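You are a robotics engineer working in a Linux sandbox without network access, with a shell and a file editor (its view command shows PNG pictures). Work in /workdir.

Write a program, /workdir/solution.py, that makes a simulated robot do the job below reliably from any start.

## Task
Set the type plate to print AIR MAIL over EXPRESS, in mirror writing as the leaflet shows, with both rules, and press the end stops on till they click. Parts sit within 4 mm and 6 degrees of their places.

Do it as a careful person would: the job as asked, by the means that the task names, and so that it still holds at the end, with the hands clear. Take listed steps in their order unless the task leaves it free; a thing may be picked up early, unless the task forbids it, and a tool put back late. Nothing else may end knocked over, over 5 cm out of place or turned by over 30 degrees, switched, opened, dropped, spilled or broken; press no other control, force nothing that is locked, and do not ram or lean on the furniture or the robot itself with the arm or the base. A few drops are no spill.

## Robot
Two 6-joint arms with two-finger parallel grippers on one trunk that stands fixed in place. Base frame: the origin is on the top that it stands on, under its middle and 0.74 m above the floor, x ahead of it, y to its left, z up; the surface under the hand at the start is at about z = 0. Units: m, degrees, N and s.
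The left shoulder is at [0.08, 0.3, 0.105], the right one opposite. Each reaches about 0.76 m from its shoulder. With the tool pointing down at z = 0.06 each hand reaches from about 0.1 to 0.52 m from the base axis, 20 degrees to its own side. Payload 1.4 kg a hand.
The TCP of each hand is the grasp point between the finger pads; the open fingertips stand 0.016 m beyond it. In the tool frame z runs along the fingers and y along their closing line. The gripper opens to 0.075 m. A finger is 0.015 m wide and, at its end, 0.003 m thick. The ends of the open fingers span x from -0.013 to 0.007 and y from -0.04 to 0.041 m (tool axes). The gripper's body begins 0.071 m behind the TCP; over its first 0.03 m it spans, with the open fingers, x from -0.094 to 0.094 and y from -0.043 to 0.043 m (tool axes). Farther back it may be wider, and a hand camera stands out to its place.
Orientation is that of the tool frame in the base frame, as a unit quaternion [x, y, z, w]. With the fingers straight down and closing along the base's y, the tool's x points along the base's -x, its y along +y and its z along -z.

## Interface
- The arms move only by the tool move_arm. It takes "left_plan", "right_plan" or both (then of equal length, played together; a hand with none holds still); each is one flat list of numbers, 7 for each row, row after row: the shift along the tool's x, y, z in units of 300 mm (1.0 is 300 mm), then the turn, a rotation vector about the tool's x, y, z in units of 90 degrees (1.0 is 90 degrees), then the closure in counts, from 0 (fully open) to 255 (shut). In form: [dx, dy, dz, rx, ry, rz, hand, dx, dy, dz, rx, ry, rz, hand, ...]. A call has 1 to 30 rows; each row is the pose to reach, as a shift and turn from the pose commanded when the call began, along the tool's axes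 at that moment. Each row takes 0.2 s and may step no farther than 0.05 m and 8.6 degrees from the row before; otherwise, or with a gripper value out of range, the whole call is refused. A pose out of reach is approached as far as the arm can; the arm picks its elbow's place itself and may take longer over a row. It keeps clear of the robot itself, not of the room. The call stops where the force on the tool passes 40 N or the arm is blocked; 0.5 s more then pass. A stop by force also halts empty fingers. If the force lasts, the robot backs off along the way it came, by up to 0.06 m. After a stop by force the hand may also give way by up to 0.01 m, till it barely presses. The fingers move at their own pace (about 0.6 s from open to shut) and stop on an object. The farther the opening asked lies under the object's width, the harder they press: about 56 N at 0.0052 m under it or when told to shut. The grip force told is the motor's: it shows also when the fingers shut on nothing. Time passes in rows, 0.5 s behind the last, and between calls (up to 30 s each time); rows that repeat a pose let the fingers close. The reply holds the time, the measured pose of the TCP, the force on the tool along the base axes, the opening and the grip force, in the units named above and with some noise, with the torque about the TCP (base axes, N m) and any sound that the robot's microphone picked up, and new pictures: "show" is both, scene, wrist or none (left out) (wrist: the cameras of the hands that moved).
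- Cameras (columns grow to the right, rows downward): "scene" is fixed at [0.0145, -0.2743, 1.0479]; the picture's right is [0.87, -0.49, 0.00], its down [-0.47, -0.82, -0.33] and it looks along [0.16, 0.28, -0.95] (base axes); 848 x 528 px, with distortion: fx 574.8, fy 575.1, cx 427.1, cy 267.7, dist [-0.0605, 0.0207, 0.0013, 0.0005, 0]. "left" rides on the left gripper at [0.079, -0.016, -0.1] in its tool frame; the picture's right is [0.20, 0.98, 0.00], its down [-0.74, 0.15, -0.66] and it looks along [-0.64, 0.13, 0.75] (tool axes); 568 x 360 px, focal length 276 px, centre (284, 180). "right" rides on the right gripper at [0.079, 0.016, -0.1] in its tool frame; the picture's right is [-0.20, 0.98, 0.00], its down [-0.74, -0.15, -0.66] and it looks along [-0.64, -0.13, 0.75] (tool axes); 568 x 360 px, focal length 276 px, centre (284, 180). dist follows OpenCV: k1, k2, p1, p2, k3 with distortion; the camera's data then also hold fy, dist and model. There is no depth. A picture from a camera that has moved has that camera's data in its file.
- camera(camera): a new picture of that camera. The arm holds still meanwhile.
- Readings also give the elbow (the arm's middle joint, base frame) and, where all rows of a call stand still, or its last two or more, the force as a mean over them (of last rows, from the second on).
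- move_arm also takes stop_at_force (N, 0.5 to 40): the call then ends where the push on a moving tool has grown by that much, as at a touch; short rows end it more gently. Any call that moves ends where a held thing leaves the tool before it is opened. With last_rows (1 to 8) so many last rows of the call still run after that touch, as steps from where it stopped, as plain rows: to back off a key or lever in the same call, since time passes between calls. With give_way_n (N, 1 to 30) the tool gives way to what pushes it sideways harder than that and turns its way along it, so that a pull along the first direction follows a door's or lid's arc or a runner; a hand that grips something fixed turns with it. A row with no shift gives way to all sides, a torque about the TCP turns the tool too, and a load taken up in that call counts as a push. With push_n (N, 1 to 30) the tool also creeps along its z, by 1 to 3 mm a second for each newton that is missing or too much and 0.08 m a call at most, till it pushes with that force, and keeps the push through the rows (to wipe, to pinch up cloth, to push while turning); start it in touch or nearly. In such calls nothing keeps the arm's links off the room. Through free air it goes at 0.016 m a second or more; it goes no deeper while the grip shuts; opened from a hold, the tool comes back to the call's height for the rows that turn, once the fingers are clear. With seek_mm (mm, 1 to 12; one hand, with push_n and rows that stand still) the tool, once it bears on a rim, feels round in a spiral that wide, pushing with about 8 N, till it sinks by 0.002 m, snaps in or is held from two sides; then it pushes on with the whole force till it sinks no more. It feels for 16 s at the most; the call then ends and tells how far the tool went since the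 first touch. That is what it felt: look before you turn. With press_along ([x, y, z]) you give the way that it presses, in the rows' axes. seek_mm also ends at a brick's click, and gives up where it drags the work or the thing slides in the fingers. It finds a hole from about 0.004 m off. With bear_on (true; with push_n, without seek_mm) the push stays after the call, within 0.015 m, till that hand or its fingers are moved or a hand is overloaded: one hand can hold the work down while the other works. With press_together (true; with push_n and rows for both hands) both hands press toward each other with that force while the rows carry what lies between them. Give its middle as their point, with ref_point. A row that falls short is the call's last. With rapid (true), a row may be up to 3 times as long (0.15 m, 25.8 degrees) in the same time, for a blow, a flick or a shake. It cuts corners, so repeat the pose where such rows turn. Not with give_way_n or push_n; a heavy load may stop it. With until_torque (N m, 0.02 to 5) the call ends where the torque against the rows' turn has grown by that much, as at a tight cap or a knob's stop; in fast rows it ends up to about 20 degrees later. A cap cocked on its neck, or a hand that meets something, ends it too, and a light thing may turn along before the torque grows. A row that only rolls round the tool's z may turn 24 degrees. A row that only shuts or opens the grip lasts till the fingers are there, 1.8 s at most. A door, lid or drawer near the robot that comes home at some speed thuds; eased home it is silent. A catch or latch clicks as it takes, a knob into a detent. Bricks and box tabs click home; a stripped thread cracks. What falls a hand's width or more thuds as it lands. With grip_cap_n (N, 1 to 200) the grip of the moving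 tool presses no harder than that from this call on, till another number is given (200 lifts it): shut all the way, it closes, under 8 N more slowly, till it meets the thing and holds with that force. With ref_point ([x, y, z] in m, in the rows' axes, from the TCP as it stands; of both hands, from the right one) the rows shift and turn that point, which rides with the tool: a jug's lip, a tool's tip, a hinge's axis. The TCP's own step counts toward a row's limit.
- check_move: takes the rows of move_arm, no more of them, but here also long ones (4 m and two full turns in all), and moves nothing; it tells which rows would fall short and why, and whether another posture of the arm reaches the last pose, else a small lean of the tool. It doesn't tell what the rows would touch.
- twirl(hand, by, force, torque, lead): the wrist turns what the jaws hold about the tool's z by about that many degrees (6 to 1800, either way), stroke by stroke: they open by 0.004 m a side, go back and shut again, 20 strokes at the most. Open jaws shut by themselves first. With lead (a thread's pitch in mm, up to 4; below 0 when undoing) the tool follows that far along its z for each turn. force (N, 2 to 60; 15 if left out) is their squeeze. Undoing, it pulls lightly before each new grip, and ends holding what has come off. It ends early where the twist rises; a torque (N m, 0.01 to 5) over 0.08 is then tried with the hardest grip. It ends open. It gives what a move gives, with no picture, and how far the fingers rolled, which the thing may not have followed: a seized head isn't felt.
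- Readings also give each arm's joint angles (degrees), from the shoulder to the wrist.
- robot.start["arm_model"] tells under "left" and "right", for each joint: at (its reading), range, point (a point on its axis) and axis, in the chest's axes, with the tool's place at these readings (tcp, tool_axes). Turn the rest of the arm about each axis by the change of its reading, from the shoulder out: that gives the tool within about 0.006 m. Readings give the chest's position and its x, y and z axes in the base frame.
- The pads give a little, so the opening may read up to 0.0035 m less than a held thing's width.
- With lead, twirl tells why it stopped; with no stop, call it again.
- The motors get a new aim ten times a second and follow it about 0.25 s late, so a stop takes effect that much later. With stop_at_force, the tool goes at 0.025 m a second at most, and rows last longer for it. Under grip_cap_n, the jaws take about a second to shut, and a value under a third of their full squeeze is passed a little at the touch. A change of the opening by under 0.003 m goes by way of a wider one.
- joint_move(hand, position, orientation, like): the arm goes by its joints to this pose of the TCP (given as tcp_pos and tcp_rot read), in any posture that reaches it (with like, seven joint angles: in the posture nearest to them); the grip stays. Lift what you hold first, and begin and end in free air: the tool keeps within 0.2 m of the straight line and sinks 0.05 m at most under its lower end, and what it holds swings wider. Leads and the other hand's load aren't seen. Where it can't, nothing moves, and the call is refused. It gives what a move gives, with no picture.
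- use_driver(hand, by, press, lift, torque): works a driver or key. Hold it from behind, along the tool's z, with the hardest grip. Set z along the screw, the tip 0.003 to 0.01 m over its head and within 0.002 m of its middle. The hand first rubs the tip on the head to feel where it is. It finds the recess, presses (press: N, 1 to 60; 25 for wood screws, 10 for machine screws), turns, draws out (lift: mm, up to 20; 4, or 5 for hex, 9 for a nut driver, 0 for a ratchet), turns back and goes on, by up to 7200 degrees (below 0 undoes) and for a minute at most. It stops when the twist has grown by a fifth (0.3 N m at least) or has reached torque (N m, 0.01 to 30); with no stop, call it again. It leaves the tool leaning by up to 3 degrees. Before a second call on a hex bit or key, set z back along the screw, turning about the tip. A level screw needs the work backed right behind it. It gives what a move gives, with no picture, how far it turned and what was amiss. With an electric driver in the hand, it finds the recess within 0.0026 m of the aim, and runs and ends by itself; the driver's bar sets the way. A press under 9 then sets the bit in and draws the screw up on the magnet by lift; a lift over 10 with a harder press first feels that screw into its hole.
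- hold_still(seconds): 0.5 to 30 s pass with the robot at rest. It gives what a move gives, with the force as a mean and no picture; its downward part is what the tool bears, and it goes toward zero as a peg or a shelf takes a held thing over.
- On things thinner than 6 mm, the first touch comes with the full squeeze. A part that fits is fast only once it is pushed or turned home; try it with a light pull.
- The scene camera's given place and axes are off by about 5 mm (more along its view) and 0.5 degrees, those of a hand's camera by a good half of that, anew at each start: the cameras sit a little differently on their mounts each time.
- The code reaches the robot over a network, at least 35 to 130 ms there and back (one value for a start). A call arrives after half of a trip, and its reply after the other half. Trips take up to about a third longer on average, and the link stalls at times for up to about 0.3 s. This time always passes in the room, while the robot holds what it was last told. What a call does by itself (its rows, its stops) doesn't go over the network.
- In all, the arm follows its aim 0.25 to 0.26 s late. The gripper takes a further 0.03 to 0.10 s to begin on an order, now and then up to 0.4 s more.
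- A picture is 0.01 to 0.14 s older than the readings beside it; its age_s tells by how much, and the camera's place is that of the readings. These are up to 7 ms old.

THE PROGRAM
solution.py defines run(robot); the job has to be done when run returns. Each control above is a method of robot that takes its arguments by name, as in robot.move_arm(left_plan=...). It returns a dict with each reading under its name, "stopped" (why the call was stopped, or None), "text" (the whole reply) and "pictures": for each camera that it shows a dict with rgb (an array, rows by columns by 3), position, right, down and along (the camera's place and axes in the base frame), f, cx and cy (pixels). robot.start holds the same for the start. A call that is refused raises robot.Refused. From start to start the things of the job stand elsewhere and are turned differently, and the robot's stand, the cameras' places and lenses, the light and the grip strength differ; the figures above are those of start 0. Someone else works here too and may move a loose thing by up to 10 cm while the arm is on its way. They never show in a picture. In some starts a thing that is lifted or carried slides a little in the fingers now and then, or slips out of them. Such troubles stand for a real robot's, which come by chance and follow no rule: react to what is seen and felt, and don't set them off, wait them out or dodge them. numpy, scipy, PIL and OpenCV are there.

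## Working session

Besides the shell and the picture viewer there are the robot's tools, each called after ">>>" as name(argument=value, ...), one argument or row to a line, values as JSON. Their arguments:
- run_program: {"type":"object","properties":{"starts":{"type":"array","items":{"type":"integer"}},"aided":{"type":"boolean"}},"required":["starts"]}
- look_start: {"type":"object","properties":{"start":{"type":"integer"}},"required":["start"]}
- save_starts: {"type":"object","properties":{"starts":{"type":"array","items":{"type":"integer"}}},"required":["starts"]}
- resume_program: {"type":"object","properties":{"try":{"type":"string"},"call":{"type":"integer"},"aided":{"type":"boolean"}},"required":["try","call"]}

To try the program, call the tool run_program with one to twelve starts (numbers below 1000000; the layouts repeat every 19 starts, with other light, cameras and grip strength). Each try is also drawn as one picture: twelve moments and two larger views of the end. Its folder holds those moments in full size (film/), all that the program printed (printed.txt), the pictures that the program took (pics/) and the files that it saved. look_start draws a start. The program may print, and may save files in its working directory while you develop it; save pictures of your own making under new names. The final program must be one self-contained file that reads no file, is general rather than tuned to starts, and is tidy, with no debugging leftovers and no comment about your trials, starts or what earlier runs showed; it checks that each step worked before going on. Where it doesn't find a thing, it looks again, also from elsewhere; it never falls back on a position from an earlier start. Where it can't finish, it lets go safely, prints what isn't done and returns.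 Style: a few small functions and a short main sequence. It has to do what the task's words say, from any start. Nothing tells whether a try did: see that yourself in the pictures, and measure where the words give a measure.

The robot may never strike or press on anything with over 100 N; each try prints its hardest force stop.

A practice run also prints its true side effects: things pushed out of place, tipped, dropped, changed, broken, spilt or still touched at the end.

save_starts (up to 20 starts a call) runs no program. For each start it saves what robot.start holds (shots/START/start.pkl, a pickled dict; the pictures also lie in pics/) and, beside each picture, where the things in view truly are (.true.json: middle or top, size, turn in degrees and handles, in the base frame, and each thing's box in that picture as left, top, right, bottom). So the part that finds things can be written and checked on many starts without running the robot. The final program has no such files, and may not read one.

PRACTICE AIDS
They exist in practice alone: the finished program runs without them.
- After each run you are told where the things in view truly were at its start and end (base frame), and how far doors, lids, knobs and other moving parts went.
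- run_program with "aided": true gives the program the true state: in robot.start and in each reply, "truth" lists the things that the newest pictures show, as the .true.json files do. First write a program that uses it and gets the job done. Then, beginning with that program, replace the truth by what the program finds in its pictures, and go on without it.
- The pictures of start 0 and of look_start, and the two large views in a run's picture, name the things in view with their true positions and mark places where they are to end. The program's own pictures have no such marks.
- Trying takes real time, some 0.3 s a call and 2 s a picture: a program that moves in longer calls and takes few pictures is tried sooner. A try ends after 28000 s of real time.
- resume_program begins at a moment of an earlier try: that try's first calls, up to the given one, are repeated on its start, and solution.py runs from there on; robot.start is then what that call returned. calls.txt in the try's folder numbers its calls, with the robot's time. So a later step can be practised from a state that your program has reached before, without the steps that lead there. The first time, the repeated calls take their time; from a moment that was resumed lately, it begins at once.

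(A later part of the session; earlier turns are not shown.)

View /workdir/v/m.png

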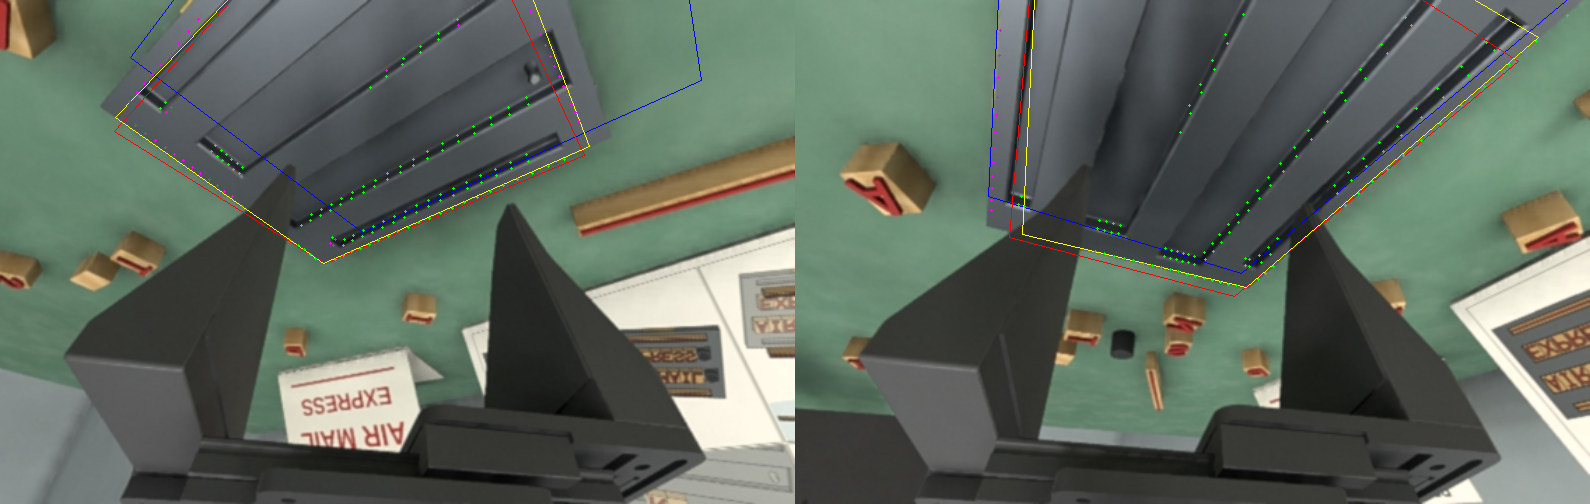

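```bash
cd /workdir && wc -l src/*.py && cat src/a_geom.py src/b_kin.py src/c_view.py src/d_shapes.py
```

```text
   84 src/a_geom.py
   55 src/b_kin.py
  150 src/c_view.py
  194 src/d_shapes.py
  201 src/e_find.py
  173 src/g_arm.py
  113 src/h_bench.py
  180 src/i_plan.py
  296 src/j_hand.py
  119 src/k_job.py
 1565 total
import copy
import itertools
from dataclasses import dataclass, field
from functools import lru_cache

import cv2
import numpy as np
from scipy import ndimage
from scipy.spatial.transform import Rotation

MM = 0.001
DEG = np.pi / 180
UP = np.array([0.0, 0.0, 1.0])


# ---------------------------------------------------------------- geometry

def turn(vector):
    """Rotation matrix of a rotation vector."""
    return cv2.Rodrigues(np.asarray(vector, float))[0]


def turn_vector(rotation):
    return Rotation.from_matrix(rotation).as_rotvec()


def pose(rotation=np.eye(3), place=(0, 0, 0)):
    out = np.eye(4)
    out[:3, :3], out[:3, 3] = rotation, place
    return out


def shift(x=0.0, y=0.0, z=0.0):
    return pose(place=(x, y, z))


def flat_pose(x, y, yaw, z=0.0):
    return pose(turn(UP * yaw), (x, y, z))


def raised(frames, height):
    return shift(z=height) @ frames


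def levelled(frame, z=0.0):
    return flat_pose(*frame[:2, 3], yaw_of(frame), z)


def inv(frame):
    return pose(frame[:3, :3].T, -frame[:3, :3].T @ frame[:3, 3])


def apply(frame, points):
    """Points given in a frame, or a list of them given in each of a stack of frames."""
    if frame.ndim > 2:
        return points @ frame[..., :3, :3].swapaxes(-1, -2) + frame[..., None, :3, 3]
    return np.asarray(points) @ frame[:3, :3].T + frame[:3, 3]


def twist(six):
    """Pose of a shift followed by a rotation vector."""
    return pose(turn(six[3:]), six[:3])


def untwist(frame):
    return np.concatenate([frame[:3, 3], turn_vector(frame[:3, :3])])


def yaw_of(frame):
    return np.arctan2(frame[1, 0] - frame[0, 1], frame[0, 0] + frame[1, 1])


def wrap(angle, period=2 * np.pi):
    return (angle + period / 2) % period - period / 2


def unit(vectors):
    return vectors / (np.linalg.norm(vectors, axis=-1, keepdims=True) + 1e-12)


def blend(a, b, share):
    """Pose that lies the given share of the way from a to b."""
    rotation = a[:3, :3] @ turn(share * turn_vector(a[:3, :3].T @ b[:3, :3]))
    return pose(rotation, a[:3, 3] + share * (b[:3, 3] - a[:3, 3]))
# ---------------------------------------------------------------- arm kinematics

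SIDES = {"left": 1, "right": -1}
TOOL_AXES = np.array([[0.0, 0, 1], [0, 1, 0], [-1, 0, 0]])
UPPER_ARM, FOREARM, WRIST_LINK = 0.264, np.array([0.245, 0, 0.06]), 0.074
TOOL_OFFSET = np.array([0.1663, 0, -0.044])
JOINT_AXES = np.eye(3)[[2, 1, 1, 1, 2, 0]]
JOINT_LOW = np.radians([-145, -85, -72, -86, -85, -115])
JOINT_HIGH = np.radians([145, 115, 82, 86, 85, 115])


def arm_root(side):
    return np.array([0.06, 0.3 * side, 0.105])


def link_frames(side, joints):
    """Frames of the six links, then that of the TCP."""
    offsets = [arm_root(side), (0.02, 0, 0), (0, 0, UPPER_ARM), FOREARM, (WRIST_LINK, 0, 0), (0, 0, 0)]
    frames = [np.eye(4)]
    for offset, axis, angle in zip(offsets, JOINT_AXES, joints):
        frames.append(frames[-1] @ pose(turn(axis * angle), offset))
    return frames[1:] + [frames[-1] @ pose(TOOL_AXES, TOOL_OFFSET)]


def forward(side, joints):
    return link_frames(side, joints)[-1]


def inverse(side, tools):
    """Elbow-up joint angles for one tool pose or a stack of them; the elbow is straight where it is too far."""
    axes = tools[..., :3, :3] @ TOOL_AXES.T
    wrist = tools[..., :3, 3] - axes @ TOOL_OFFSET - arm_root(side)
    swing = np.arctan2(wrist[..., 1], wrist[..., 0])
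    cos, sin = np.cos(swing)[..., None], np.sin(swing)[..., None]
    ahead = cos * axes[..., 0, :] + sin * axes[..., 1, :]
    across = cos * axes[..., 1, :] - sin * axes[..., 0, :]
    pitch = np.arctan2(-axes[..., 2, 0], ahead[..., 0])
    out = np.hypot(wrist[..., 0], wrist[..., 1]) - 0.02 - WRIST_LINK * np.cos(pitch)
    up = wrist[..., 2] + WRIST_LINK * np.sin(pitch)
    forearm = np.linalg.norm(FOREARM)
    bend = np.arccos(np.clip((out ** 2 + up ** 2 - UPPER_ARM ** 2 - forearm ** 2) / (2 * UPPER_ARM * forearm), -1, 1))
    shoulder = np.arctan2(out, up) - np.arctan2(forearm * np.sin(bend), UPPER_ARM + forearm * np.cos(bend))
    elbow = bend - np.arctan2(FOREARM[0], FOREARM[2])
    return np.stack([swing, shoulder, elbow, pitch - shoulder - elbow, np.arcsin(np.clip(across[..., 0], -1, 1)),
                     np.arctan2(-across[..., 2], across[..., 1])], -1)


def joint_room(joints):
    """Angle left to the nearest joint limit; negative beyond it."""
    return np.minimum(joints - JOINT_LOW, JOINT_HIGH - joints).min(-1)


def tool_pose(place, heading, lean=0.0, roll=0.0):
    """Fingers down with the camera looking toward heading, leant forward and then rolled sideways."""
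    return pose(turn(UP * heading) @ turn((0, -lean, 0)) @ turn((roll, 0, 0)) @ np.diag([-1.0, 1, -1]), place)
# ---------------------------------------------------------------- pictures and edge fitting

BRIGHT = np.array([1, 1, 1]) / 3
WARM = np.array([1, -0.5, -0.5])
RED = np.array([1, -1.6, 0.6])
NOT_GREEN = np.array([1, -2.0, 1])
TABLE_COLOUR = np.array([90.0, 117, 97])


def camera_pose(picture):
    axes = np.array([picture["right"], picture["down"], picture["along"]]).T
    return pose(Rotation.from_matrix(axes).as_matrix(), picture["position"])


def white_balance(picture):
    """Gains that give the green table its usual colour."""
    rgb = cv2.blur(picture["rgb"], (9, 9)).reshape(-1, 3).astype(float)
    other = rgb @ NOT_GREEN
    return TABLE_COLOUR / np.median(rgb[other <= np.percentile(other, 10)], 0)


def sample(image, pixels):
    """Image values at fractional pixels; zero outside the image."""
    grid = np.clip(pixels, -99, 9999).astype(np.float32).reshape(len(pixels), -1, 2)
    return cv2.remap(image, grid, None, cv2.INTER_LINEAR).reshape(pixels.shape[:-1] + image.shape[2:])


class View:
    """A picture, the pose of its camera and a mask of the pixels that show the scene."""

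    def __init__(self, picture, camera, gains=1.0):
        self.rgb = cv2.GaussianBlur((picture["rgb"] * gains).astype(np.float32), (0, 0), 0.6)
        self.camera = camera
        self.focal = np.array([picture["f"], picture.get("fy", picture["f"])])
        self.centre = np.array([picture["cx"], picture["cy"]]) - 0.5
        self.lens = np.array(picture.get("dist", np.zeros(5)), float)
        self.clear = np.ones(self.rgb.shape[:2], np.float32)

    def project(self, points):
        local = apply(inv(self.camera), points)
        depth = np.maximum(local[..., 2], 0.005)
        x, y = local[..., 0] / depth, local[..., 1] / depth
        if self.lens.any():
            k1, k2, p1, p2, k3 = self.lens
            square = np.minimum(x * x + y * y, 2.0)
            gain = 1 + square * (k1 + square * (k2 + square * k3))
            x, y = (x * gain + 2 * p1 * x * y + p2 * (square + 2 * x * x),
                    y * gain + 2 * p2 * x * y + p1 * (square + 2 * y * y))
        return np.stack([x, y], -1) * self.focal + self.centre

    def on_level(self, pixels, height):
        """Points where the rays of these pixels meet a level plane."""
        flat = (np.reshape(pixels, (-1, 2)) - self.centre) / self.focal
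        if self.lens.any():
            flat = cv2.undistortPoints(flat[:, None], np.eye(3), self.lens)[:, 0]
        rays = np.column_stack([flat, np.ones(len(flat))]) @ self.camera[:3, :3].T
        return self.camera[:3, 3] + rays * ((height - self.camera[2, 3]) / np.minimum(rays[:, 2:], -1e-3))

    def pixel_size(self, point):
        return np.linalg.norm(point - self.camera[:3, 3]) / self.focal[0]

    def outline(self, points):
        """Mask of the convex hull of these points."""
        hull = cv2.convexHull(np.round(np.clip(self.project(points), -3000, 3000) * 8).astype(np.int32))
        return cv2.fillConvexPoly(np.zeros(self.clear.shape, np.uint8), hull, 1, shift=3)

    def without(self, bodies, margin=2):
        """The same view with these convex bodies masked out."""
        hidden = np.zeros(self.clear.shape, np.uint8)
        for body in bodies:
            hidden |= self.outline(body)
        other = copy.copy(self)
        other.clear = self.clear * (1 - cv2.dilate(hidden, np.ones((2 * margin + 1,) * 2, np.uint8)))
        return other


def edge(start, end, outward, contrast, step=4 * MM):
    """Rows of [middle, half span, outward, contrast]; the colour contrast falls toward outward."""
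    start, end = np.asarray(start, float), np.asarray(end, float)
    count = max(1, round(np.linalg.norm(end - start) / step))
    middles = start + (np.arange(count)[:, None] + 0.5) / count * (end - start)
    rest = np.concatenate([(end - start) / count * 0.4, outward, contrast])
    return np.hstack([middles, np.tile(rest, (count, 1))])


def find_edges(view, frame, edges, reach):
    """For each visible edge piece: its row, the image normal, the pixel found and whether one was found."""
    points = apply(frame, edges[:, :3])
    middle = view.project(points)
    span = view.project(points + edges[:, 3:6] @ frame[:3, :3].T) - middle
    outward = view.project(points + edges[:, 6:9] @ frame[:3, :3].T * MM) - middle
    normal = unit(span[:, ::-1] * [1, -1])
    normal *= np.sign((normal * outward).sum(1))[:, None]
    offsets = np.arange(-reach - 1, reach + 1.01, 0.5)
    grid = (middle[:, None, None] + offsets[:, None, None] * normal[:, None, None]
            + np.linspace(-1, 1, 5)[:, None] * span[:, None, None])
    clear = sample(view.clear, grid).min(2) > 0.99
    colours = sample(view.rgb, grid).mean(2)
    profile = (colours * edges[:, None, 9:12]).sum(2) / (colours.mean((1, 2))[:, None] + 15)
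    fall = (profile[:, :-2] - profile[:, 2:]) * (clear[:, :-2] & clear[:, 2:])
    offsets = offsets[1:-1]
    best = np.argmax((fall * np.exp(-0.5 * (offsets / reach) ** 2))[:, 1:-1], 1) + 1
    before, peak, after = (fall[np.arange(len(edges)), best + k] for k in (-1, 0, 1))
    offset = offsets[best] + 0.25 * np.clip((after - before) / (2 * peak - before - after + 1e-9), -2, 2)
    found = (peak > 0.045) & (peak >= 0.9 * np.maximum(before, after)) & (before != 0) & (after != 0)
    seen = clear[:, np.abs(np.arange(clear.shape[1]) - clear.shape[1] // 2) <= 3].all(1)
    return edges[seen], normal[seen], (middle + offset[:, None] * normal)[seen], found[seen]


@dataclass
class Fit:
    """A fitted pose, the edge pieces that agree with it, their share, and their share along x or y if that is less."""
    frame: np.ndarray
    information: np.ndarray
    hits: int
    share: float
    least_share: float

    def spread(self):
        """Standard deviations of the pose that the picture alone supports."""
        return np.sqrt(np.diag(np.linalg.inv(self.information + np.eye(6))))


def fit_edges(view, model, guess, leeway, reaches=(6, 4, 2.5, 2), start=None):
    """Move a model from its guessed pose till its edges lie on those in the picture.

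    The leeway holds it back: six standard deviations in the model's frame, or their covariance.
    """
    frame = guess if start is None else start
    prior = np.linalg.inv(leeway if np.ndim(leeway) == 2 else np.diag(np.square(leeway)))
    for reach in reaches:
        edges, normal, target, found = find_edges(view, frame, model(apply(inv(frame), view.camera[:3, 3])), reach)
        if found.sum() < 6:
            return Fit(frame, np.zeros((6, 6)), 0, 0.0, 0.0)
        points, normal, target = edges[found, :3], normal[found], target[found]
        for _ in range(3):
            world = apply(frame, points)
            pixels = view.project(world)
            miss = ((pixels - target) * normal).sum(1)
            moved = view.project(world + 1e-5 * frame[:3, :3].T[:, None])
            slope = ((moved - pixels) * normal).sum(2).T / 1e-5
            jacobian = np.hstack([slope, np.cross(points, slope)])
            weight = 1 / (1 + (miss / (0.25 * reach)) ** 2) / max(0.6, 0.25 * reach) ** 2
            information = jacobian.T @ (jacobian * weight[:, None])
            pull = jacobian.T @ (weight * miss) + prior @ untwist(inv(guess) @ frame)
            frame = frame @ twist(-np.linalg.solve(information + prior, pull))
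    found[found] = np.abs(miss) < 0.9
    crosswise = np.abs(edges[:, 4]) > np.abs(edges[:, 3])
    shares = [found[group].mean() for group in (crosswise, ~crosswise) if group.sum() > 7]
    return Fit(frame, information, int(found.sum()), found.mean(), min(shares + [found.mean()]))
# ---------------------------------------------------------------- shapes of the parts, the plate and the hand

BODY, RELIEF, STROKE, BEVEL = 20 * MM, 23 * MM, 1.75 * MM, 0.3 * MM
BOWL = [(6.5, -10), (6.5, 10), (-3.3, 10), (-6.5, 7), (-6.5, 2), (-3.3, -0.8), (6.5, -0.8)]
GLYPHS = {
    "A": [[(-6.5, -10), (0, 10), (6.5, -10)], [(-4, -3.8), (4, -3.8)]],
    "E": [[(-6.5, 10), (6.5, 10), (6.5, -10), (-6.5, -10)], [(6.5, 0), (-3.5, 0)]],
    "I": [[(0, 10), (0, -10)], [(-3.3, 10), (3.3, 10)], [(-3.3, -10), (3.3, -10)]],
    "L": [[(6.5, 10), (6.5, -10), (-6.5, -10)]],
    "M": [[(-6.5, -10), (-6.5, 10), (0, -3), (6.5, 10), (6.5, -10)]],
    "N": [[(6.5, -10), (6.5, 10), (-6.5, -10), (-6.5, 10)]],
    "P": [BOWL],
    "R": [BOWL, [(0, -0.8), (-6.5, -10)]],
    "S": [[(-6.5, 7), (-3.3, 10), (3.3, 10), (6.5, 7), (6.5, 3), (-6.5, -3), (-6.5, -7), (-3.3, -10), (3.3, -10),
           (6.5, -7)]],
    "T": [[(-6.5, 10), (6.5, 10)], [(0, 10), (0, -10)]],
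    "X": [[(-6.5, -10), (6.5, 10)], [(6.5, -10), (-6.5, 10)]],
}
QUADRANTS = np.array([[1.0, -1, 0], [1, 1, 0], [-1, 1, 0], [-1, -1, 0]])
FACES = np.array([[1.0, 0, 0], [0, 1, 0], [-1, 0, 0], [0, -1, 0]])


def box(half_x, half_y, low, high):
    return np.vstack([QUADRANTS * [half_x, half_y, 0] + UP * z for z in (low, high)])


class Type:
    """A wooden block or rule with raised red strokes; its frame lies in the middle of its foot."""

    def __init__(self, half, lines, turns):
        self.half, self.turns = np.array(half) * MM, turns
        self.strokes = [np.array(pair) * MM for line in lines for pair in zip(line, line[1:])]
        self.corners = box(*self.half, 0, BODY)
        self.hull = box(*self.half, 0, RELIEF if lines else BODY)
        self.ink_edges = self.stroke_edges()

    def ink_distance(self, points):
        distance = np.full(points.shape[:-1], 1.0)
        for a, b in self.strokes:
            along, local = unit(b - a), points[..., :2] - (a + b) / 2
            beyond = np.abs(local @ along) - np.linalg.norm(b - a) / 2 + 0.3 * MM
            distance = np.minimum(distance, np.maximum(beyond, np.abs(local @ [-along[1], along[0]])) - STROKE)
        return distance

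    def stroke_edges(self):
        rows = [np.zeros((0, 12))]
        for a, b in self.strokes:
            a, b = np.append(a, RELIEF - BEVEL), np.append(b, RELIEF - BEVEL)
            for outward in np.cross(UP, unit(b - a)) * [[1], [-1]]:
                side = outward * (STROKE - 0.2 * MM)
                rows.append(edge(a + side, b + side, outward, RED, self.half[0] / 10 + 3 * MM))
        rows = np.vstack(rows)
        return rows[self.ink_distance(rows[:, :3] + 1.6 * MM * rows[:, 6:9]) > 1.2 * MM]

    def behind_ink(self, points, eye):
        """Whether the raised strokes stand between these points on the shoulder and the eye."""
        sight = eye - points
        steps = sight * (RELIEF - BODY) / np.maximum(sight[:, 2:], 0.01)
        return self.ink_distance(points + np.linspace(0, 1, 5)[:, None, None] * steps).min(0) < 0.7 * MM

    def edges(self, eye):
        """Edges that can be seen from this point."""
        foot, sides, shoulder = self.corners[:4] - QUADRANTS * [0.2 * MM, 0, 0], [], []
        facing = ((eye - foot) * FACES).sum(1) > 0
        for i, j in zip(range(4), (1, 2, 3, 0)):
            inset, step = unit(foot[j] - foot[i]) * 1.5 * MM, max(np.linalg.norm(foot[j] - foot[i]) / 24, 3.5 * MM)
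            a, b, top = foot[i] + inset, foot[j] - inset, UP * (BODY - BEVEL)
            if facing[i]:
                sides.append(edge(a, b, FACES[i] - UP, WARM, step))
                sides.append(edge(a + UP * (BODY - 3 * BEVEL), b + UP * (BODY - 3 * BEVEL), FACES[i] - UP, BRIGHT, 2 * step))
            else:
                shoulder.append(edge(a + top, b + top, FACES[i], WARM, step))
            if facing[i] != facing[j]:
                sides.append(edge(foot[j] + UP * 1.5 * MM, foot[j] + UP * 18 * MM, FACES[i] + FACES[j], WARM, 2.5 * MM))
        shoulder, ink = np.vstack(shoulder), self.ink_edges.copy()
        toward = ((eye - ink[:, :3]) * ink[:, 6:9]).sum(1) > 0
        beyond = ink[:, :3] - (eye - ink[:, :3]) * (RELIEF - BODY) / max(eye[2] - RELIEF, 0.01) * ~toward[:, None]
        covered = self.behind_ink(beyond + 1.6 * MM * ink[:, 6:9], eye)
        ink[toward, 2] -= 0.9 * MM
        return np.vstack(sides + [shoulder[~self.behind_ink(shoulder[:, :3], eye)], ink[~covered]])


class EndStop:
    """A black cylinder with a hole underneath."""

    def __init__(self, radius, height):
        self.half, self.height, self.turns = np.array([radius, radius]), height, 12
        angles = np.arange(24) * np.pi / 12
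        self.ring = np.column_stack([np.cos(angles), np.sin(angles), 0 * angles])
        self.hull = self.corners = np.vstack([self.ring * radius, self.ring * radius + UP * height])

    def edges(self, eye):
        radius, rows = self.half[0], []
        for outward in self.ring:
            rim, span = outward * radius, np.cross(UP, outward) * radius / 8
            facing = unit((eye - rim)[:2]) @ outward[:2]
            if facing > 0.15:
                rows.append(edge(rim - span, rim + span, outward - UP, -BRIGHT))
            elif facing < -0.15:
                rows.append(edge(rim - span + UP * self.height, rim + span + UP * self.height, outward, -BRIGHT))
        grazing = np.arccos(radius / max(np.linalg.norm(eye[:2]), 1.01 * radius))
        for sign in (1, -1):
            outward = turn(UP * sign * grazing) @ unit(eye * [1, 1, 0])
            rim = outward * radius
            rows.append(edge(rim + UP * 2 * MM, rim + UP * (self.height - 2 * MM), outward, -BRIGHT))
        return np.vstack(rows)


SHAPES = {letter: Type((10, 14), lines, 2 if letter in "INSX" else 1) for letter, lines in GLYPHS.items()}
SHAPES["blank"] = Type((10, 14), [], 2)
SHAPES["rule"] = Type((80, 5), [[(-76.5, 0), (76.5, 0)]], 2)
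SHAPES["stop"] = EndStop(10.5 * MM, 20 * MM)

# The plate's frame lies on the table under its middle: x along the lines, y toward the upper line.
PLATE_HALF, PLATE_TOP, PLATE_FLOOR = np.array([104, 82.1]) * MM, 16 * MM, 9 * MM
CHANNELS = np.array([[-94.4, 92.3, 26, 14.1], [-84.2, 82.2, -26, 14.1],
                     [-80.15, 80.15, 68, 5.1], [-80.15, 80.15, -68, 5.1]]) * MM
PINS, PIN_HEIGHT = np.array([[-82.2, 26], [-72.0, -26]]) * MM, 12 * MM
PITCH = 20.0 * MM
PLATE_HULL = box(*PLATE_HALF, 0, PLATE_TOP)


def plate_outline(eye):
    """The plate's outline against the table as seen from this point."""
    rows = []
    for i, outward in enumerate(FACES):
        a, b = PLATE_HULL[i], PLATE_HULL[(i + 1) % 4]
        lift, contrast = (UP * 2 * MM, NOT_GREEN - BRIGHT) if (eye - a) @ outward > 0 else (UP * PLATE_TOP, NOT_GREEN)
        rows.append(edge(a + lift, b + lift, outward, contrast, (6 + 3 * (i % 2)) * MM)[1:-1])
    return np.vstack(rows)


def plate_edges(eye):
    """The plate's outline, and the upper and lower edges of the dark channel walls that face this point."""
    rows = [plate_outline(eye)]
    for left, right, middle, half in CHANNELS:
        corners = QUADRANTS * [(right - left) / 2, half, 0] + [(left + right) / 2, middle, 0]
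        for i, outward in enumerate(FACES):
            a, b = corners[i], corners[(i + 1) % 4]
            inset = unit(b - a) * 2 * MM
            for z, way in ((PLATE_TOP - 0.85 * MM, UP), (PLATE_FLOOR + 0.6 * MM, -UP)):
                offset = UP * z + outward * way[2] * 0.25 * MM
                wall = edge(a + inset + offset, b - inset + offset, way, -BRIGHT, (4 + 6 * (i % 2)) * MM)
                sight = eye - wall[:, :3]
                slope = -(sight @ outward) / sight[:, 2]
                breadth = -(sight @ outward) / (sight ** 2).sum(1)
                open_floor = (way[2] > 0) | (i % 2 == 0) | (slope * 6 * MM < 2 * half - 3 * MM)
                rows.append(wall[(breadth > 1.3) & open_floor])
    return np.vstack(rows)


# Finger outline in the tool frame: x, distance outward from the pad, z.
FINGER_TIP, FINGER_KNEE, FINGER_ROOT, BACK_TIP, BACK_ROOT = np.array(
    [[6.71, 2.59, 14.92], [6.96, 7.37, -12.27], [7.53, 23.76, -52.78], [-5.66, -0.33, 14.01], [-45.5, 1.48, -30.99]]) * MM
FINGER_HULLS = [np.array(points) * MM for points in (
    [[7, 2.6, 16], [7, -0.4, 16], [-5.5, -0.4, 16], [-5.5, 2.6, 16], [7, 7.4, -12], [7, 1, -12], [-29, 1, -12]],
    [[7, 7.4, -12], [7, 1, -12], [-29, 1, -12], [8, 25, -53], [8, 25, -75], [8, 2, -75], [-70, 2, -60], [-70, 25, -60]])]
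PALM = box(0.045, 0.05, -0.1, -0.066) - [0.04, 0, 0]
CAMERA_HULL = box(0.055, 0.03, -0.135, -0.085) + [0.055, 0, 0]
FULL_OPENING, TIP_DEPTH = 75 * MM, 16 * MM


def on_finger(points, sign, opening):
    return points * [1, sign, 1] + [0, sign * opening / 2, 0]


def hand_bodies(opening):
    return [on_finger(hull, sign, opening) for hull in FINGER_HULLS for sign in (1, -1)] + [PALM]


def open_finger_edges(_eye):
    rows = []
    for sign in (1, -1):
        tip, knee, root, back_tip, back_root = on_finger(
            np.array([FINGER_TIP, FINGER_KNEE, FINGER_ROOT, BACK_TIP, BACK_ROOT]), sign, FULL_OPENING)
        rows += [edge(tip, knee, (0, sign, 0), -BRIGHT)[1:], edge(knee, root, (0, sign, 0), -BRIGHT)[1:-2],
                 edge(back_tip, back_root, (-0.3, -sign, 0.2), -BRIGHT)[1:-4]]
    return np.vstack(rows)


def camera_mount(side):
    """Nominal pose of a hand's camera in the tool frame."""
    axes = [[0.2030 * side, -0.7387, -0.6427], [0.9792, 0.1536 * side, 0.1328 * side], [0, -0.6563, 0.7545]]
    return pose(Rotation.from_matrix(axes).as_matrix(), (0.0786, -0.0164 * side, -0.1001))


def arm_bodies(side, joints):
    """Rough convex hulls round the links of an arm."""
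    frames = link_frames(side, joints)
    spine = [arm_root(side) - 0.08 * UP, frames[1][:3, 3], frames[2][:3, 3], apply(frames[2], (0.05, 0, 0.055)),
             frames[3][:3, 3], frames[4][:3, 3], apply(frames[5], (0.07, 0, 0))]
    knob = np.vstack([box(0.028, 0.028, -0.028, 0.028), 0.048 * np.eye(3), -0.048 * np.eye(3)])
    hand = hand_bodies(FULL_OPENING) + [CAMERA_HULL]
    return [np.vstack([knob + a, knob + b]) for a, b in zip(spine, spine[1:])] + [apply(frames[6], h) for h in hand]
```

```bash
cd /workdir && cat src/e_find.py src/g_arm.py
```

```text
# ---------------------------------------------------------------- finding things in a picture

BLOCK_KINDS = list(GLYPHS) + ["blank"]
YAWS = np.arange(72) * 5 * DEG
PATCH = np.stack(np.meshgrid(*[np.arange(-24, 25) * MM] * 2), -1)
WINDOW = np.linalg.norm(PATCH, axis=-1) < 23 * MM
INK_SHARE = 1.25
HALF_TURN = flat_pose(0, 0, np.pi)
ON_TABLE = np.array([0.01, 0.01, 1e-5, 1e-4, 1e-4, 0.1])


@dataclass(eq=False)
class Part:
    """A loose part; a block's evidence tells how well each letter in each yaw has matched it."""
    kind: str
    frame: np.ndarray
    score: float = 1.0
    evidence: np.ndarray = None
    seen_close: bool = False
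    failures: list = field(default_factory=list)
    regrips: int = 0

    @property
    def place(self):
        return self.frame[:3, 3]

    @property
    def shape(self):
        return SHAPES[self.kind]

    def alike(self):
        """All the frames in which it looks the same."""
        return np.array([self.frame @ flat_pose(0, 0, 2 * np.pi * k / self.shape.turns) for k in range(self.shape.turns)])

    def matches(self, other):
        same_sort = self.kind == other.kind or (self.kind in BLOCK_KINDS and other.kind in BLOCK_KINDS)
        return same_sort and np.linalg.norm(self.place - other.place) < 24 * MM

    def merge(self, other):
        """Take in a new sighting; a clear one that is at odds with the earlier ones replaces them."""
        yaw = yaw_of(other.frame)
        if self.kind in BLOCK_KINDS:
            at_odds = other.evidence.flat[self.evidence.argmax()] < other.evidence.max() * (1 - 0.1 / other.score)
            self.evidence = other.evidence + (0 if at_odds and other.score > 0.92 else self.evidence)
            kind, turn_index = np.unravel_index(self.evidence.argmax(), self.evidence.shape)
            self.kind, yaw = BLOCK_KINDS[kind], YAWS[turn_index]
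        change = 0 if self.kind == "stop" else wrap(yaw - yaw_of(self.frame), 2 * np.pi / self.shape.turns)
        self.frame = flat_pose(*other.place[:2], yaw_of(self.frame) + change, other.place[2])

    def put_at(self, frame):
        if self.kind in BLOCK_KINDS:
            self.evidence = np.roll(self.evidence, round((yaw_of(frame) - yaw_of(self.frame)) / YAWS[1]), 1)
        self.frame = frame


class Plan:
    """A picture redrawn from above, for one height."""

    def __init__(self, view, centre, half, step, height):
        self.step, self.origin = step, np.asarray(centre[:2]) - half
        axis = np.arange(0, 2 * half + step / 2, step)
        grid = np.stack(np.meshgrid(axis + self.origin[0], axis + self.origin[1], [height]), -1)[:, :, 0]
        pixels = view.project(grid)
        ahead = (grid - view.camera[:3, 3]) @ view.camera[:3, 2] > 0.02
        self.rgb, self.clear = sample(view.rgb, pixels), (sample(view.clear, pixels) > 0.99) & ahead
        self.bright = self.rgb @ BRIGHT
        self.green = self.clear & (self.rgb @ NOT_GREEN < -0.22 * self.bright) & (self.bright > 35)
        self.warm = self.clear & (self.rgb @ WARM > 0.17 * self.bright + 3)

    def mean(self, mask, radius, inner=0.0):
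        """Mean of a mask over a disc or ring round each cell."""
        count = int(radius / self.step)
        distance = np.hypot(*np.ogrid[-count:count + 1, -count:count + 1]) * self.step
        kernel = ((distance <= radius) & (distance >= inner)).astype(np.float32)
        return cv2.filter2D(mask.astype(np.float32), -1, kernel / kernel.sum())

    def peaks(self, score, least, apart):
        score = cv2.GaussianBlur(score.astype(np.float32), (0, 0), 1)
        cells = np.argwhere((score > least) & (score == ndimage.maximum_filter(score, int(apart / self.step) | 1)))
        return self.origin + cells[:, ::-1] * self.step


@lru_cache(maxsize=None)
def letter_faces():
    """One tall image of every letter's face in every turn."""
    turned = [PATCH @ turn(UP * yaw)[:2, :2] for yaw in YAWS]
    return np.float32(np.vstack([np.clip(0.5 - SHAPES[kind].ink_distance(grid) / MM, 0, 1)
                                 for kind in BLOCK_KINDS for grid in turned]))


def ink_templates(eye, blur):
    """The letters with their red walls, seen from a point given from the block's foot."""
    slant = np.clip(-eye[:2] / eye[2] * (RELIEF - BODY) / MM, -8, 8)
    walls = cv2.line(np.zeros((17, 17), np.uint8), (8, 8), np.int32(np.round(8 + slant)).tolist(), 1)
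    inks = cv2.GaussianBlur(cv2.dilate(letter_faces(), walls), (0, 0), blur)
    return inks.reshape(len(BLOCK_KINDS), len(YAWS), -1)[:, :, WINDOW.ravel()]


def outline_templates(eye, blur):
    """A block's outline at the height of the ink, seen from a point given from its foot, for each yaw."""
    masks = np.zeros((len(YAWS),) + WINDOW.shape, np.uint8)
    for mask, yaw in zip(masks, YAWS):
        corners = SHAPES["blank"].corners @ turn(UP * yaw).T
        level = corners + (eye - corners) * (RELIEF - corners[:, 2:]) / (eye[2] - corners[:, 2:])
        cv2.fillConvexPoly(mask, cv2.convexHull(np.int32((level[:, :2] * 0.97 / MM + 24) * 8)), 1, shift=3)
    return ndimage.gaussian_filter(np.float32(masks), (0, blur, blur))[:, WINDOW]


def read_block(view, spot, foot=0.0):
    """The block near this spot: its letter and pose, by correlation with every letter in every turn."""
    centre = np.append(spot, foot)
    eye, blur = view.camera[:3, 3] - centre, float(np.clip(view.pixel_size(centre) / MM, 1, 2.5))
    outlines = outline_templates(eye, blur)
    templates = (INK_SHARE * ink_templates(eye, blur) + outlines).reshape(-1, outlines.shape[1])
    plan = Plan(view, spot, 31 * MM, MM, foot + RELIEF)
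    red = np.float32(plan.rgb @ RED / np.sqrt(plan.bright + 20))
    values, weights = (np.lib.stride_tricks.sliding_window_view(image, WINDOW.shape)[..., WINDOW].reshape(225, -1)
                       for image in (red, np.float32(plan.clear)))

    def correlate(shifts):
        weight = weights[shifts] / (weights[shifts].sum(1, keepdims=True) + 1)
        centred = values[shifts] - (weight * values[shifts]).sum(1, keepdims=True)
        spread = weight @ (templates ** 2).T - (weight @ templates.T) ** 2
        return (weight * centred) @ templates.T / np.sqrt((weight * centred ** 2).sum(1)[:, None] * spread.clip(1e-3) + 1e-6)

    cells = np.argwhere(np.ones((15, 15)))
    coarse = np.flatnonzero((cells % 2 == 1).all(1))
    near = np.flatnonzero(np.abs(cells - cells[coarse[correlate(coarse).max(1).argmax()]]).max(1) <= 2)
    scores = correlate(near).reshape(len(near), len(BLOCK_KINDS), len(YAWS))
    cell, kind, yaw = np.unravel_index(scores.argmax(), scores.shape)
    frame = flat_pose(*(spot + (cells[near[cell], ::-1] - 7) * MM), YAWS[yaw], foot)
    visible = weights[near[cell]].mean()
    trust = (unit(eye)[2] * visible ** 2) ** 2 / blur
    return Part(BLOCK_KINDS[kind], frame, scores.max() - 0.3 * (1 - visible), trust * scores.max(0))


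def find_blocks(view, plan):
    score = plan.mean(plan.warm, 13 * MM) - plan.mean(plan.warm, 32 * MM, 24 * MM)
    alone = plan.mean(plan.green, 36 * MM, 26 * MM) > 0.3
    blocks = [read_block(view, spot) for spot in plan.peaks(score * alone, 0.55, 30 * MM)]
    return [block for block in blocks if block.score > 0.75]


def find_stops(view, plan):
    shade = plan.mean(plan.bright * plan.green, 34 * MM, 22 * MM) / (plan.mean(plan.green, 34 * MM, 22 * MM) + 0.01)
    dark = plan.clear & ~plan.green & ~plan.warm & (plan.bright < 0.95 * shade)
    score = plan.mean(dark, 11 * MM) - 2 * plan.mean(dark, 32 * MM, 22 * MM)
    alone = plan.mean(plan.green, 32 * MM, 22 * MM) > 0.6
    stops = [Part("stop", flat_pose(*spot, 0)) for spot in plan.peaks(score * alone, 0.55, 30 * MM)]
    for stop in stops:
        stop.score = fit_edges(view, SHAPES["stop"].edges, stop.frame, ON_TABLE + [0, 0, 0.01, 0, 0, 0], (4, 3, 2)).share
    return [stop for stop in stops if stop.score > 0.6]


def find_rules(view, centre, half):
    plan = Plan(view, centre, half, 1.5 * MM, RELIEF)
    red = np.float32(plan.rgb @ RED / (plan.bright + 20))
    ridge = plan.warm & (red > 0.1) & (red - cv2.GaussianBlur(red, (0, 0), 3) > 0.06)
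    lines = cv2.HoughLinesP(np.uint8(ridge), 1, 0.5 * DEG, 40, minLineLength=60, maxLineGap=3)
    rules = []
    for ends in [] if lines is None else plan.origin + lines.reshape(-1, 2, 2) * plan.step:
        along = unit(ends[1] - ends[0])
        offsets = np.arange(-140, 141)[:, None] * MM
        strip = (ends.mean(0) + offsets * along)[:, None] + np.array([[-25], [-2], [0], [2], [25]]) * MM * [-along[1], along[0]]
        warm, green = (sample(np.float32(mask), (strip - plan.origin) / plan.step) > 0.5 for mask in (plan.warm, plan.green))
        labels = ndimage.label(warm[:, 1:4].any(1))[0]
        run = labels == labels[140]
        middle = ends.mean(0) + offsets[run].mean() * along
        fresh = all(np.linalg.norm(rule.place[:2] - middle) > 15 * MM for rule in rules)
        if 145 < run.sum() < 190 and green[run][:, [0, 4]].mean(0).min() > 0.4 and fresh:
            rules.append(Part("rule", flat_pose(*middle, np.arctan2(along[1], along[0]))))
    return rules


def find_parts(view, centre, half):
    """The loose parts that stand on the table round this point."""
    plan = Plan(view, centre, half, 2 * MM, 0.6 * BODY)
    rules = find_rules(view, centre, half)
    blocks = [block for block in find_blocks(view, plan)
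              if all((np.abs(apply(inv(rule.frame), block.place)[:2]) > [0.09, 0.014]).any() for rule in rules)]
    return rules + blocks + find_stops(view, plan)


def nearest_half_turn(frame, like):
    return frame @ HALF_TURN if abs(wrap(yaw_of(frame) - yaw_of(like))) > np.pi / 2 else frame


def find_plate(view, centre, half):
    """A rough pose of the plate, but for half a turn, and how well it stands out: 2 at the best."""
    plan = Plan(view, centre, half, 5 * MM, PLATE_TOP / 2)
    evidence = np.float32(plan.clear & ~plan.green & (plan.bright < 190)) - plan.green
    grid = np.stack(np.meshgrid(*[np.arange(-32, 33) * plan.step] * 2), -1)
    best = (-np.inf, None)
    for yaw in YAWS[:36]:
        outside = (np.abs(grid @ turn(UP * yaw)[:2, :2]) - PLATE_HALF).max(-1)
        inner, rim = outside < 0, (outside > 4 * MM) & (outside < 24 * MM)
        score = cv2.filter2D(evidence, -1, np.float32(inner / inner.sum() - rim / rim.sum()), borderType=cv2.BORDER_CONSTANT)
        row, column = np.unravel_index(score.argmax(), score.shape)
        if score.max() > best[0]:
            best = (score.max(), flat_pose(*(plan.origin + np.array([column, row]) * plan.step), yaw))
    return best[1], best[0]
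# ---------------------------------------------------------------- one arm

LINK_LOADS = [(1, 1.0, (0, 0, 0.13)), (2, 0.8, (0.12, 0, 0.05)), (3, 0.4, (0.05, 0, 0.02)), (4, 0.35, (0.02, 0, 0)),
              (5, 0.6, (0.08, 0, -0.01))]
PLAY = np.array([0.18, 0.1, 0.1, 0.25, 0.2, 0.2]) * DEG
FRICTION, STICKING = np.array([0.15, 0.35, 0.25, 0.15, 0.2, 0.2]) * DEG, 0.3 * DEG


def gravity_torques(side, joints):
    frames, torques = link_frames(side, joints), np.zeros(6)
    axes = np.array([frame[:3, :3] @ axis for frame, axis in zip(frames, JOINT_AXES)])
    origins = np.array([frame[:3, 3] for frame in frames[:6]])
    for link, mass, centre in LINK_LOADS:
        lever = apply(frames[link], centre) - origins
        torques += 9.8 * mass * (lever[:, 0] * axes[:, 1] - lever[:, 1] * axes[:, 0]) * (np.arange(6) <= link)
    return torques


class Calibration:
    """Kalman estimate of what lies between an arm's readings and its true pose: stand, joint zeros, sag and play."""

    def __init__(self, side):
        self.side = side
        self.state = np.concatenate([np.zeros(12), np.array([0, 0.05, 0.1, 0.3, 0.2, 0]) * DEG, np.zeros(6)])
        spread = np.concatenate([np.array([9, 9, 5]) * MM, np.array([0.4, 0.4, 0.8, 1.2, 1.5, 1.5, 3, 1.5, 2.5]) * DEG,
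                                 np.array([0, 0.12, 0.15, 0.4, 0.4, 0]) * DEG, PLAY])
        self.covariance = np.diag(spread ** 2)

    def bend(self, joints, state):
        return state[6:12] + state[12:18] * gravity_torques(self.side, joints) + state[18:]

    def tool(self, joints, state=None):
        """The true pose of the tool at these readings."""
        state = self.state if state is None else state
        return twist(state[:6]) @ forward(self.side, joints + self.bend(joints, state))

    def joints(self, tools):
        """The readings at which the tool truly has this pose, or these poses."""
        joints = inverse(self.side, inv(twist(self.state[:6])) @ tools)
        typical = np.median(joints.reshape(-1, 6), 0)
        return joints - self.bend(typical - self.state[6:12], self.state)

    def moved(self, change):
        """The play is taken up anew as the joints move."""
        keep = np.concatenate([np.ones(18), np.full(6, np.exp(-0.1 - np.abs(change).max() / (12 * DEG)))])
        self.state, self.covariance = self.state * keep, self.covariance * np.outer(keep, keep)
        self.covariance[18:, 18:] += np.diag(PLAY ** 2 * (1 - keep[18:] ** 2))

    def slopes(self, joints, frame):
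        """How a thing seen at this pose would seem to move with each number of the state."""
        held = inv(self.tool(joints)) @ frame
        steps = np.eye(len(self.state)) * 1e-5
        return np.array([untwist(inv(frame) @ self.tool(joints, self.state + step) @ held) for step in steps]).T / 1e-5

    def spread(self, joints, frame):
        slopes = self.slopes(joints, frame)
        return np.sqrt(np.diag(slopes @ self.covariance @ slopes.T))

    def learn(self, joints, fit, known, spread):
        """Learn from the fit of a thing whose pose is known within the spread, unless the two are at odds."""
        slopes, miss = self.slopes(joints, fit.frame), untwist(inv(fit.frame) @ known)
        noise = np.linalg.inv(fit.information + np.eye(6)) + np.diag(np.square(spread))
        total = np.linalg.inv(slopes @ self.covariance @ slopes.T + noise)
        if miss @ total @ miss > 30:
            return False
        gain = self.covariance @ slopes.T @ total
        self.state = self.state + gain @ miss
        self.covariance = self.covariance - gain @ slopes @ self.covariance
        return True


class Arm:
    """Moves one arm between true poses and keeps its latest readings and picture."""

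    def __init__(self, robot, name):
        self.robot, self.name, self.side = robot, name, SIDES[name]
        self.calibration = Calibration(self.side)
        self.gains = white_balance(robot.start["pictures"][name])
        self.mount = camera_mount(self.side)
        self.joints, self.closure, self.adrift = None, 0, True
        self.sag, self.friction = np.zeros(6), FRICTION
        self.note(robot.start)
        self.command = forward(self.side, self.joints)
        self.measure_mount()

    def note(self, reply):
        self.reply, self.picture = reply, reply["pictures"].get(self.name)
        if self.picture:
            read = camera_pose(self.picture) @ inv(camera_mount(self.side))
        else:
            read = pose(Rotation.from_quat(self.read("tcp_rot")).as_matrix(), self.read("tcp_pos"))
        joints = inverse(self.side, read)
        if self.joints is not None:
            self.calibration.moved(joints - self.joints)
        self.joints = joints

    def read(self, quantity):
        return self.reply[f"{self.name}_{quantity}"]

    @property
    def tool(self):
        return self.calibration.tool(self.joints)

    def view(self):
        if not self.picture:
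            self.picture = self.robot.camera(camera=self.name)["pictures"][self.name]
        tool = self.tool
        hand = [apply(tool, body) for body in hand_bodies(self.read("opening"))]
        return View(self.picture, tool @ self.mount, self.gains).without(hand, 3)

    def measure_mount(self):
        """Find the camera's place on the hand from the open fingers in its picture."""
        nominal = camera_mount(self.side)
        fit = fit_edges(View(self.picture, nominal, self.gains), open_finger_edges, np.eye(4),
                        [0.003] * 3 + [0.004] * 3, (14, 10, 6, 4, 2.5))
        if fit.share > 0.6:
            self.mount = inv(fit.frame) @ nominal

    def anchor(self):
        """Make the commanded pose known by an absolute move; only in free air."""
        target = forward(self.side, np.clip(self.joints, JOINT_LOW, JOINT_HIGH))
        self.note(self.robot.joint_move(hand=self.name, position=target[:3, 3].tolist(), like=list(self.read("joint angles")),
                                        orientation=Rotation.from_matrix(target[:3, :3]).as_quat().tolist()))
        self.command, self.adrift = target, False

    def command_for(self, target, start):
        """The pose to command for a true pose, allowing for sag and for the friction on the way from these joint angles."""
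        joints = self.calibration.joints(target)
        lag = self.sag + self.friction * np.tanh((joints - start) / STICKING)
        return forward(self.side, np.clip(joints + lag, JOINT_LOW, JOINT_HIGH))

    def send(self, commands, step=30 * MM, rest=0, look=False, **options):
        """Go through these commanded poses in short rows; False if the arm was stopped."""
        poses = [self.command]
        for command in commands:
            start, way = poses[-1], untwist(inv(poses[-1]) @ command)
            count = int(max(np.linalg.norm(way[:3]) / step, np.linalg.norm(way[3:]) / (7.5 * DEG))) + 1
            poses += [blend(start, command, (k + 1) / count) for k in range(count)]
        poses = poses[1:] + poses[-1:] * rest
        while poses:
            batch, poses = poses[:30], poses[30:]
            rows = [np.append(untwist(inv(self.command) @ row) / np.repeat([0.3, np.pi / 2], 3), self.closure) for row in batch]
            show = "wrist" if look and not poses else "none"
            self.note(self.robot.move_arm(**{f"{self.name}_plan": np.ravel(rows).tolist()}, show=show, **options))
            self.command = batch[-1]
            halted = bool(self.reply["stopped"]) or "out of reach" in self.reply["text"]
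            if halted or "push_n" in options:
                trace("stopped", self, self.reply["stopped"], self.read("wrist_force"))
                self.command, self.adrift = forward(self.side, self.joints), True
            if halted:
                return False
        return True

    def move(self, *targets, **options):
        """Go through these true poses, and learn from how far the joints then trail; False if the arm was stopped."""
        starts = [self.joints] + [self.calibration.joints(target) for target in targets[:-1]]
        if not self.send([self.command_for(*pair) for pair in zip(targets, starts)], **options):
            return False
        way = np.tanh((self.joints - starts[-1]) / STICKING)
        surprise = np.clip(inverse(self.side, self.command) - self.joints - self.sag - self.friction * way, -0.6 * DEG, 0.6 * DEG)
        self.sag, self.friction = self.sag + 0.35 * surprise, np.maximum(self.friction + 0.05 * surprise * way, 0)
        return True

    def rise(self, height, **options):
        return self.send([raised(self.command, height)], **options)

    def open_to(self, opening):
        """Set the opening for the moves that follow."""
        self.closure = int(round(255 * np.clip(1 - opening / FULL_OPENING, 0, 1)))

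    def grip(self, opening, **options):
        self.open_to(opening)
        return self.send([], rest=3, **options)
```

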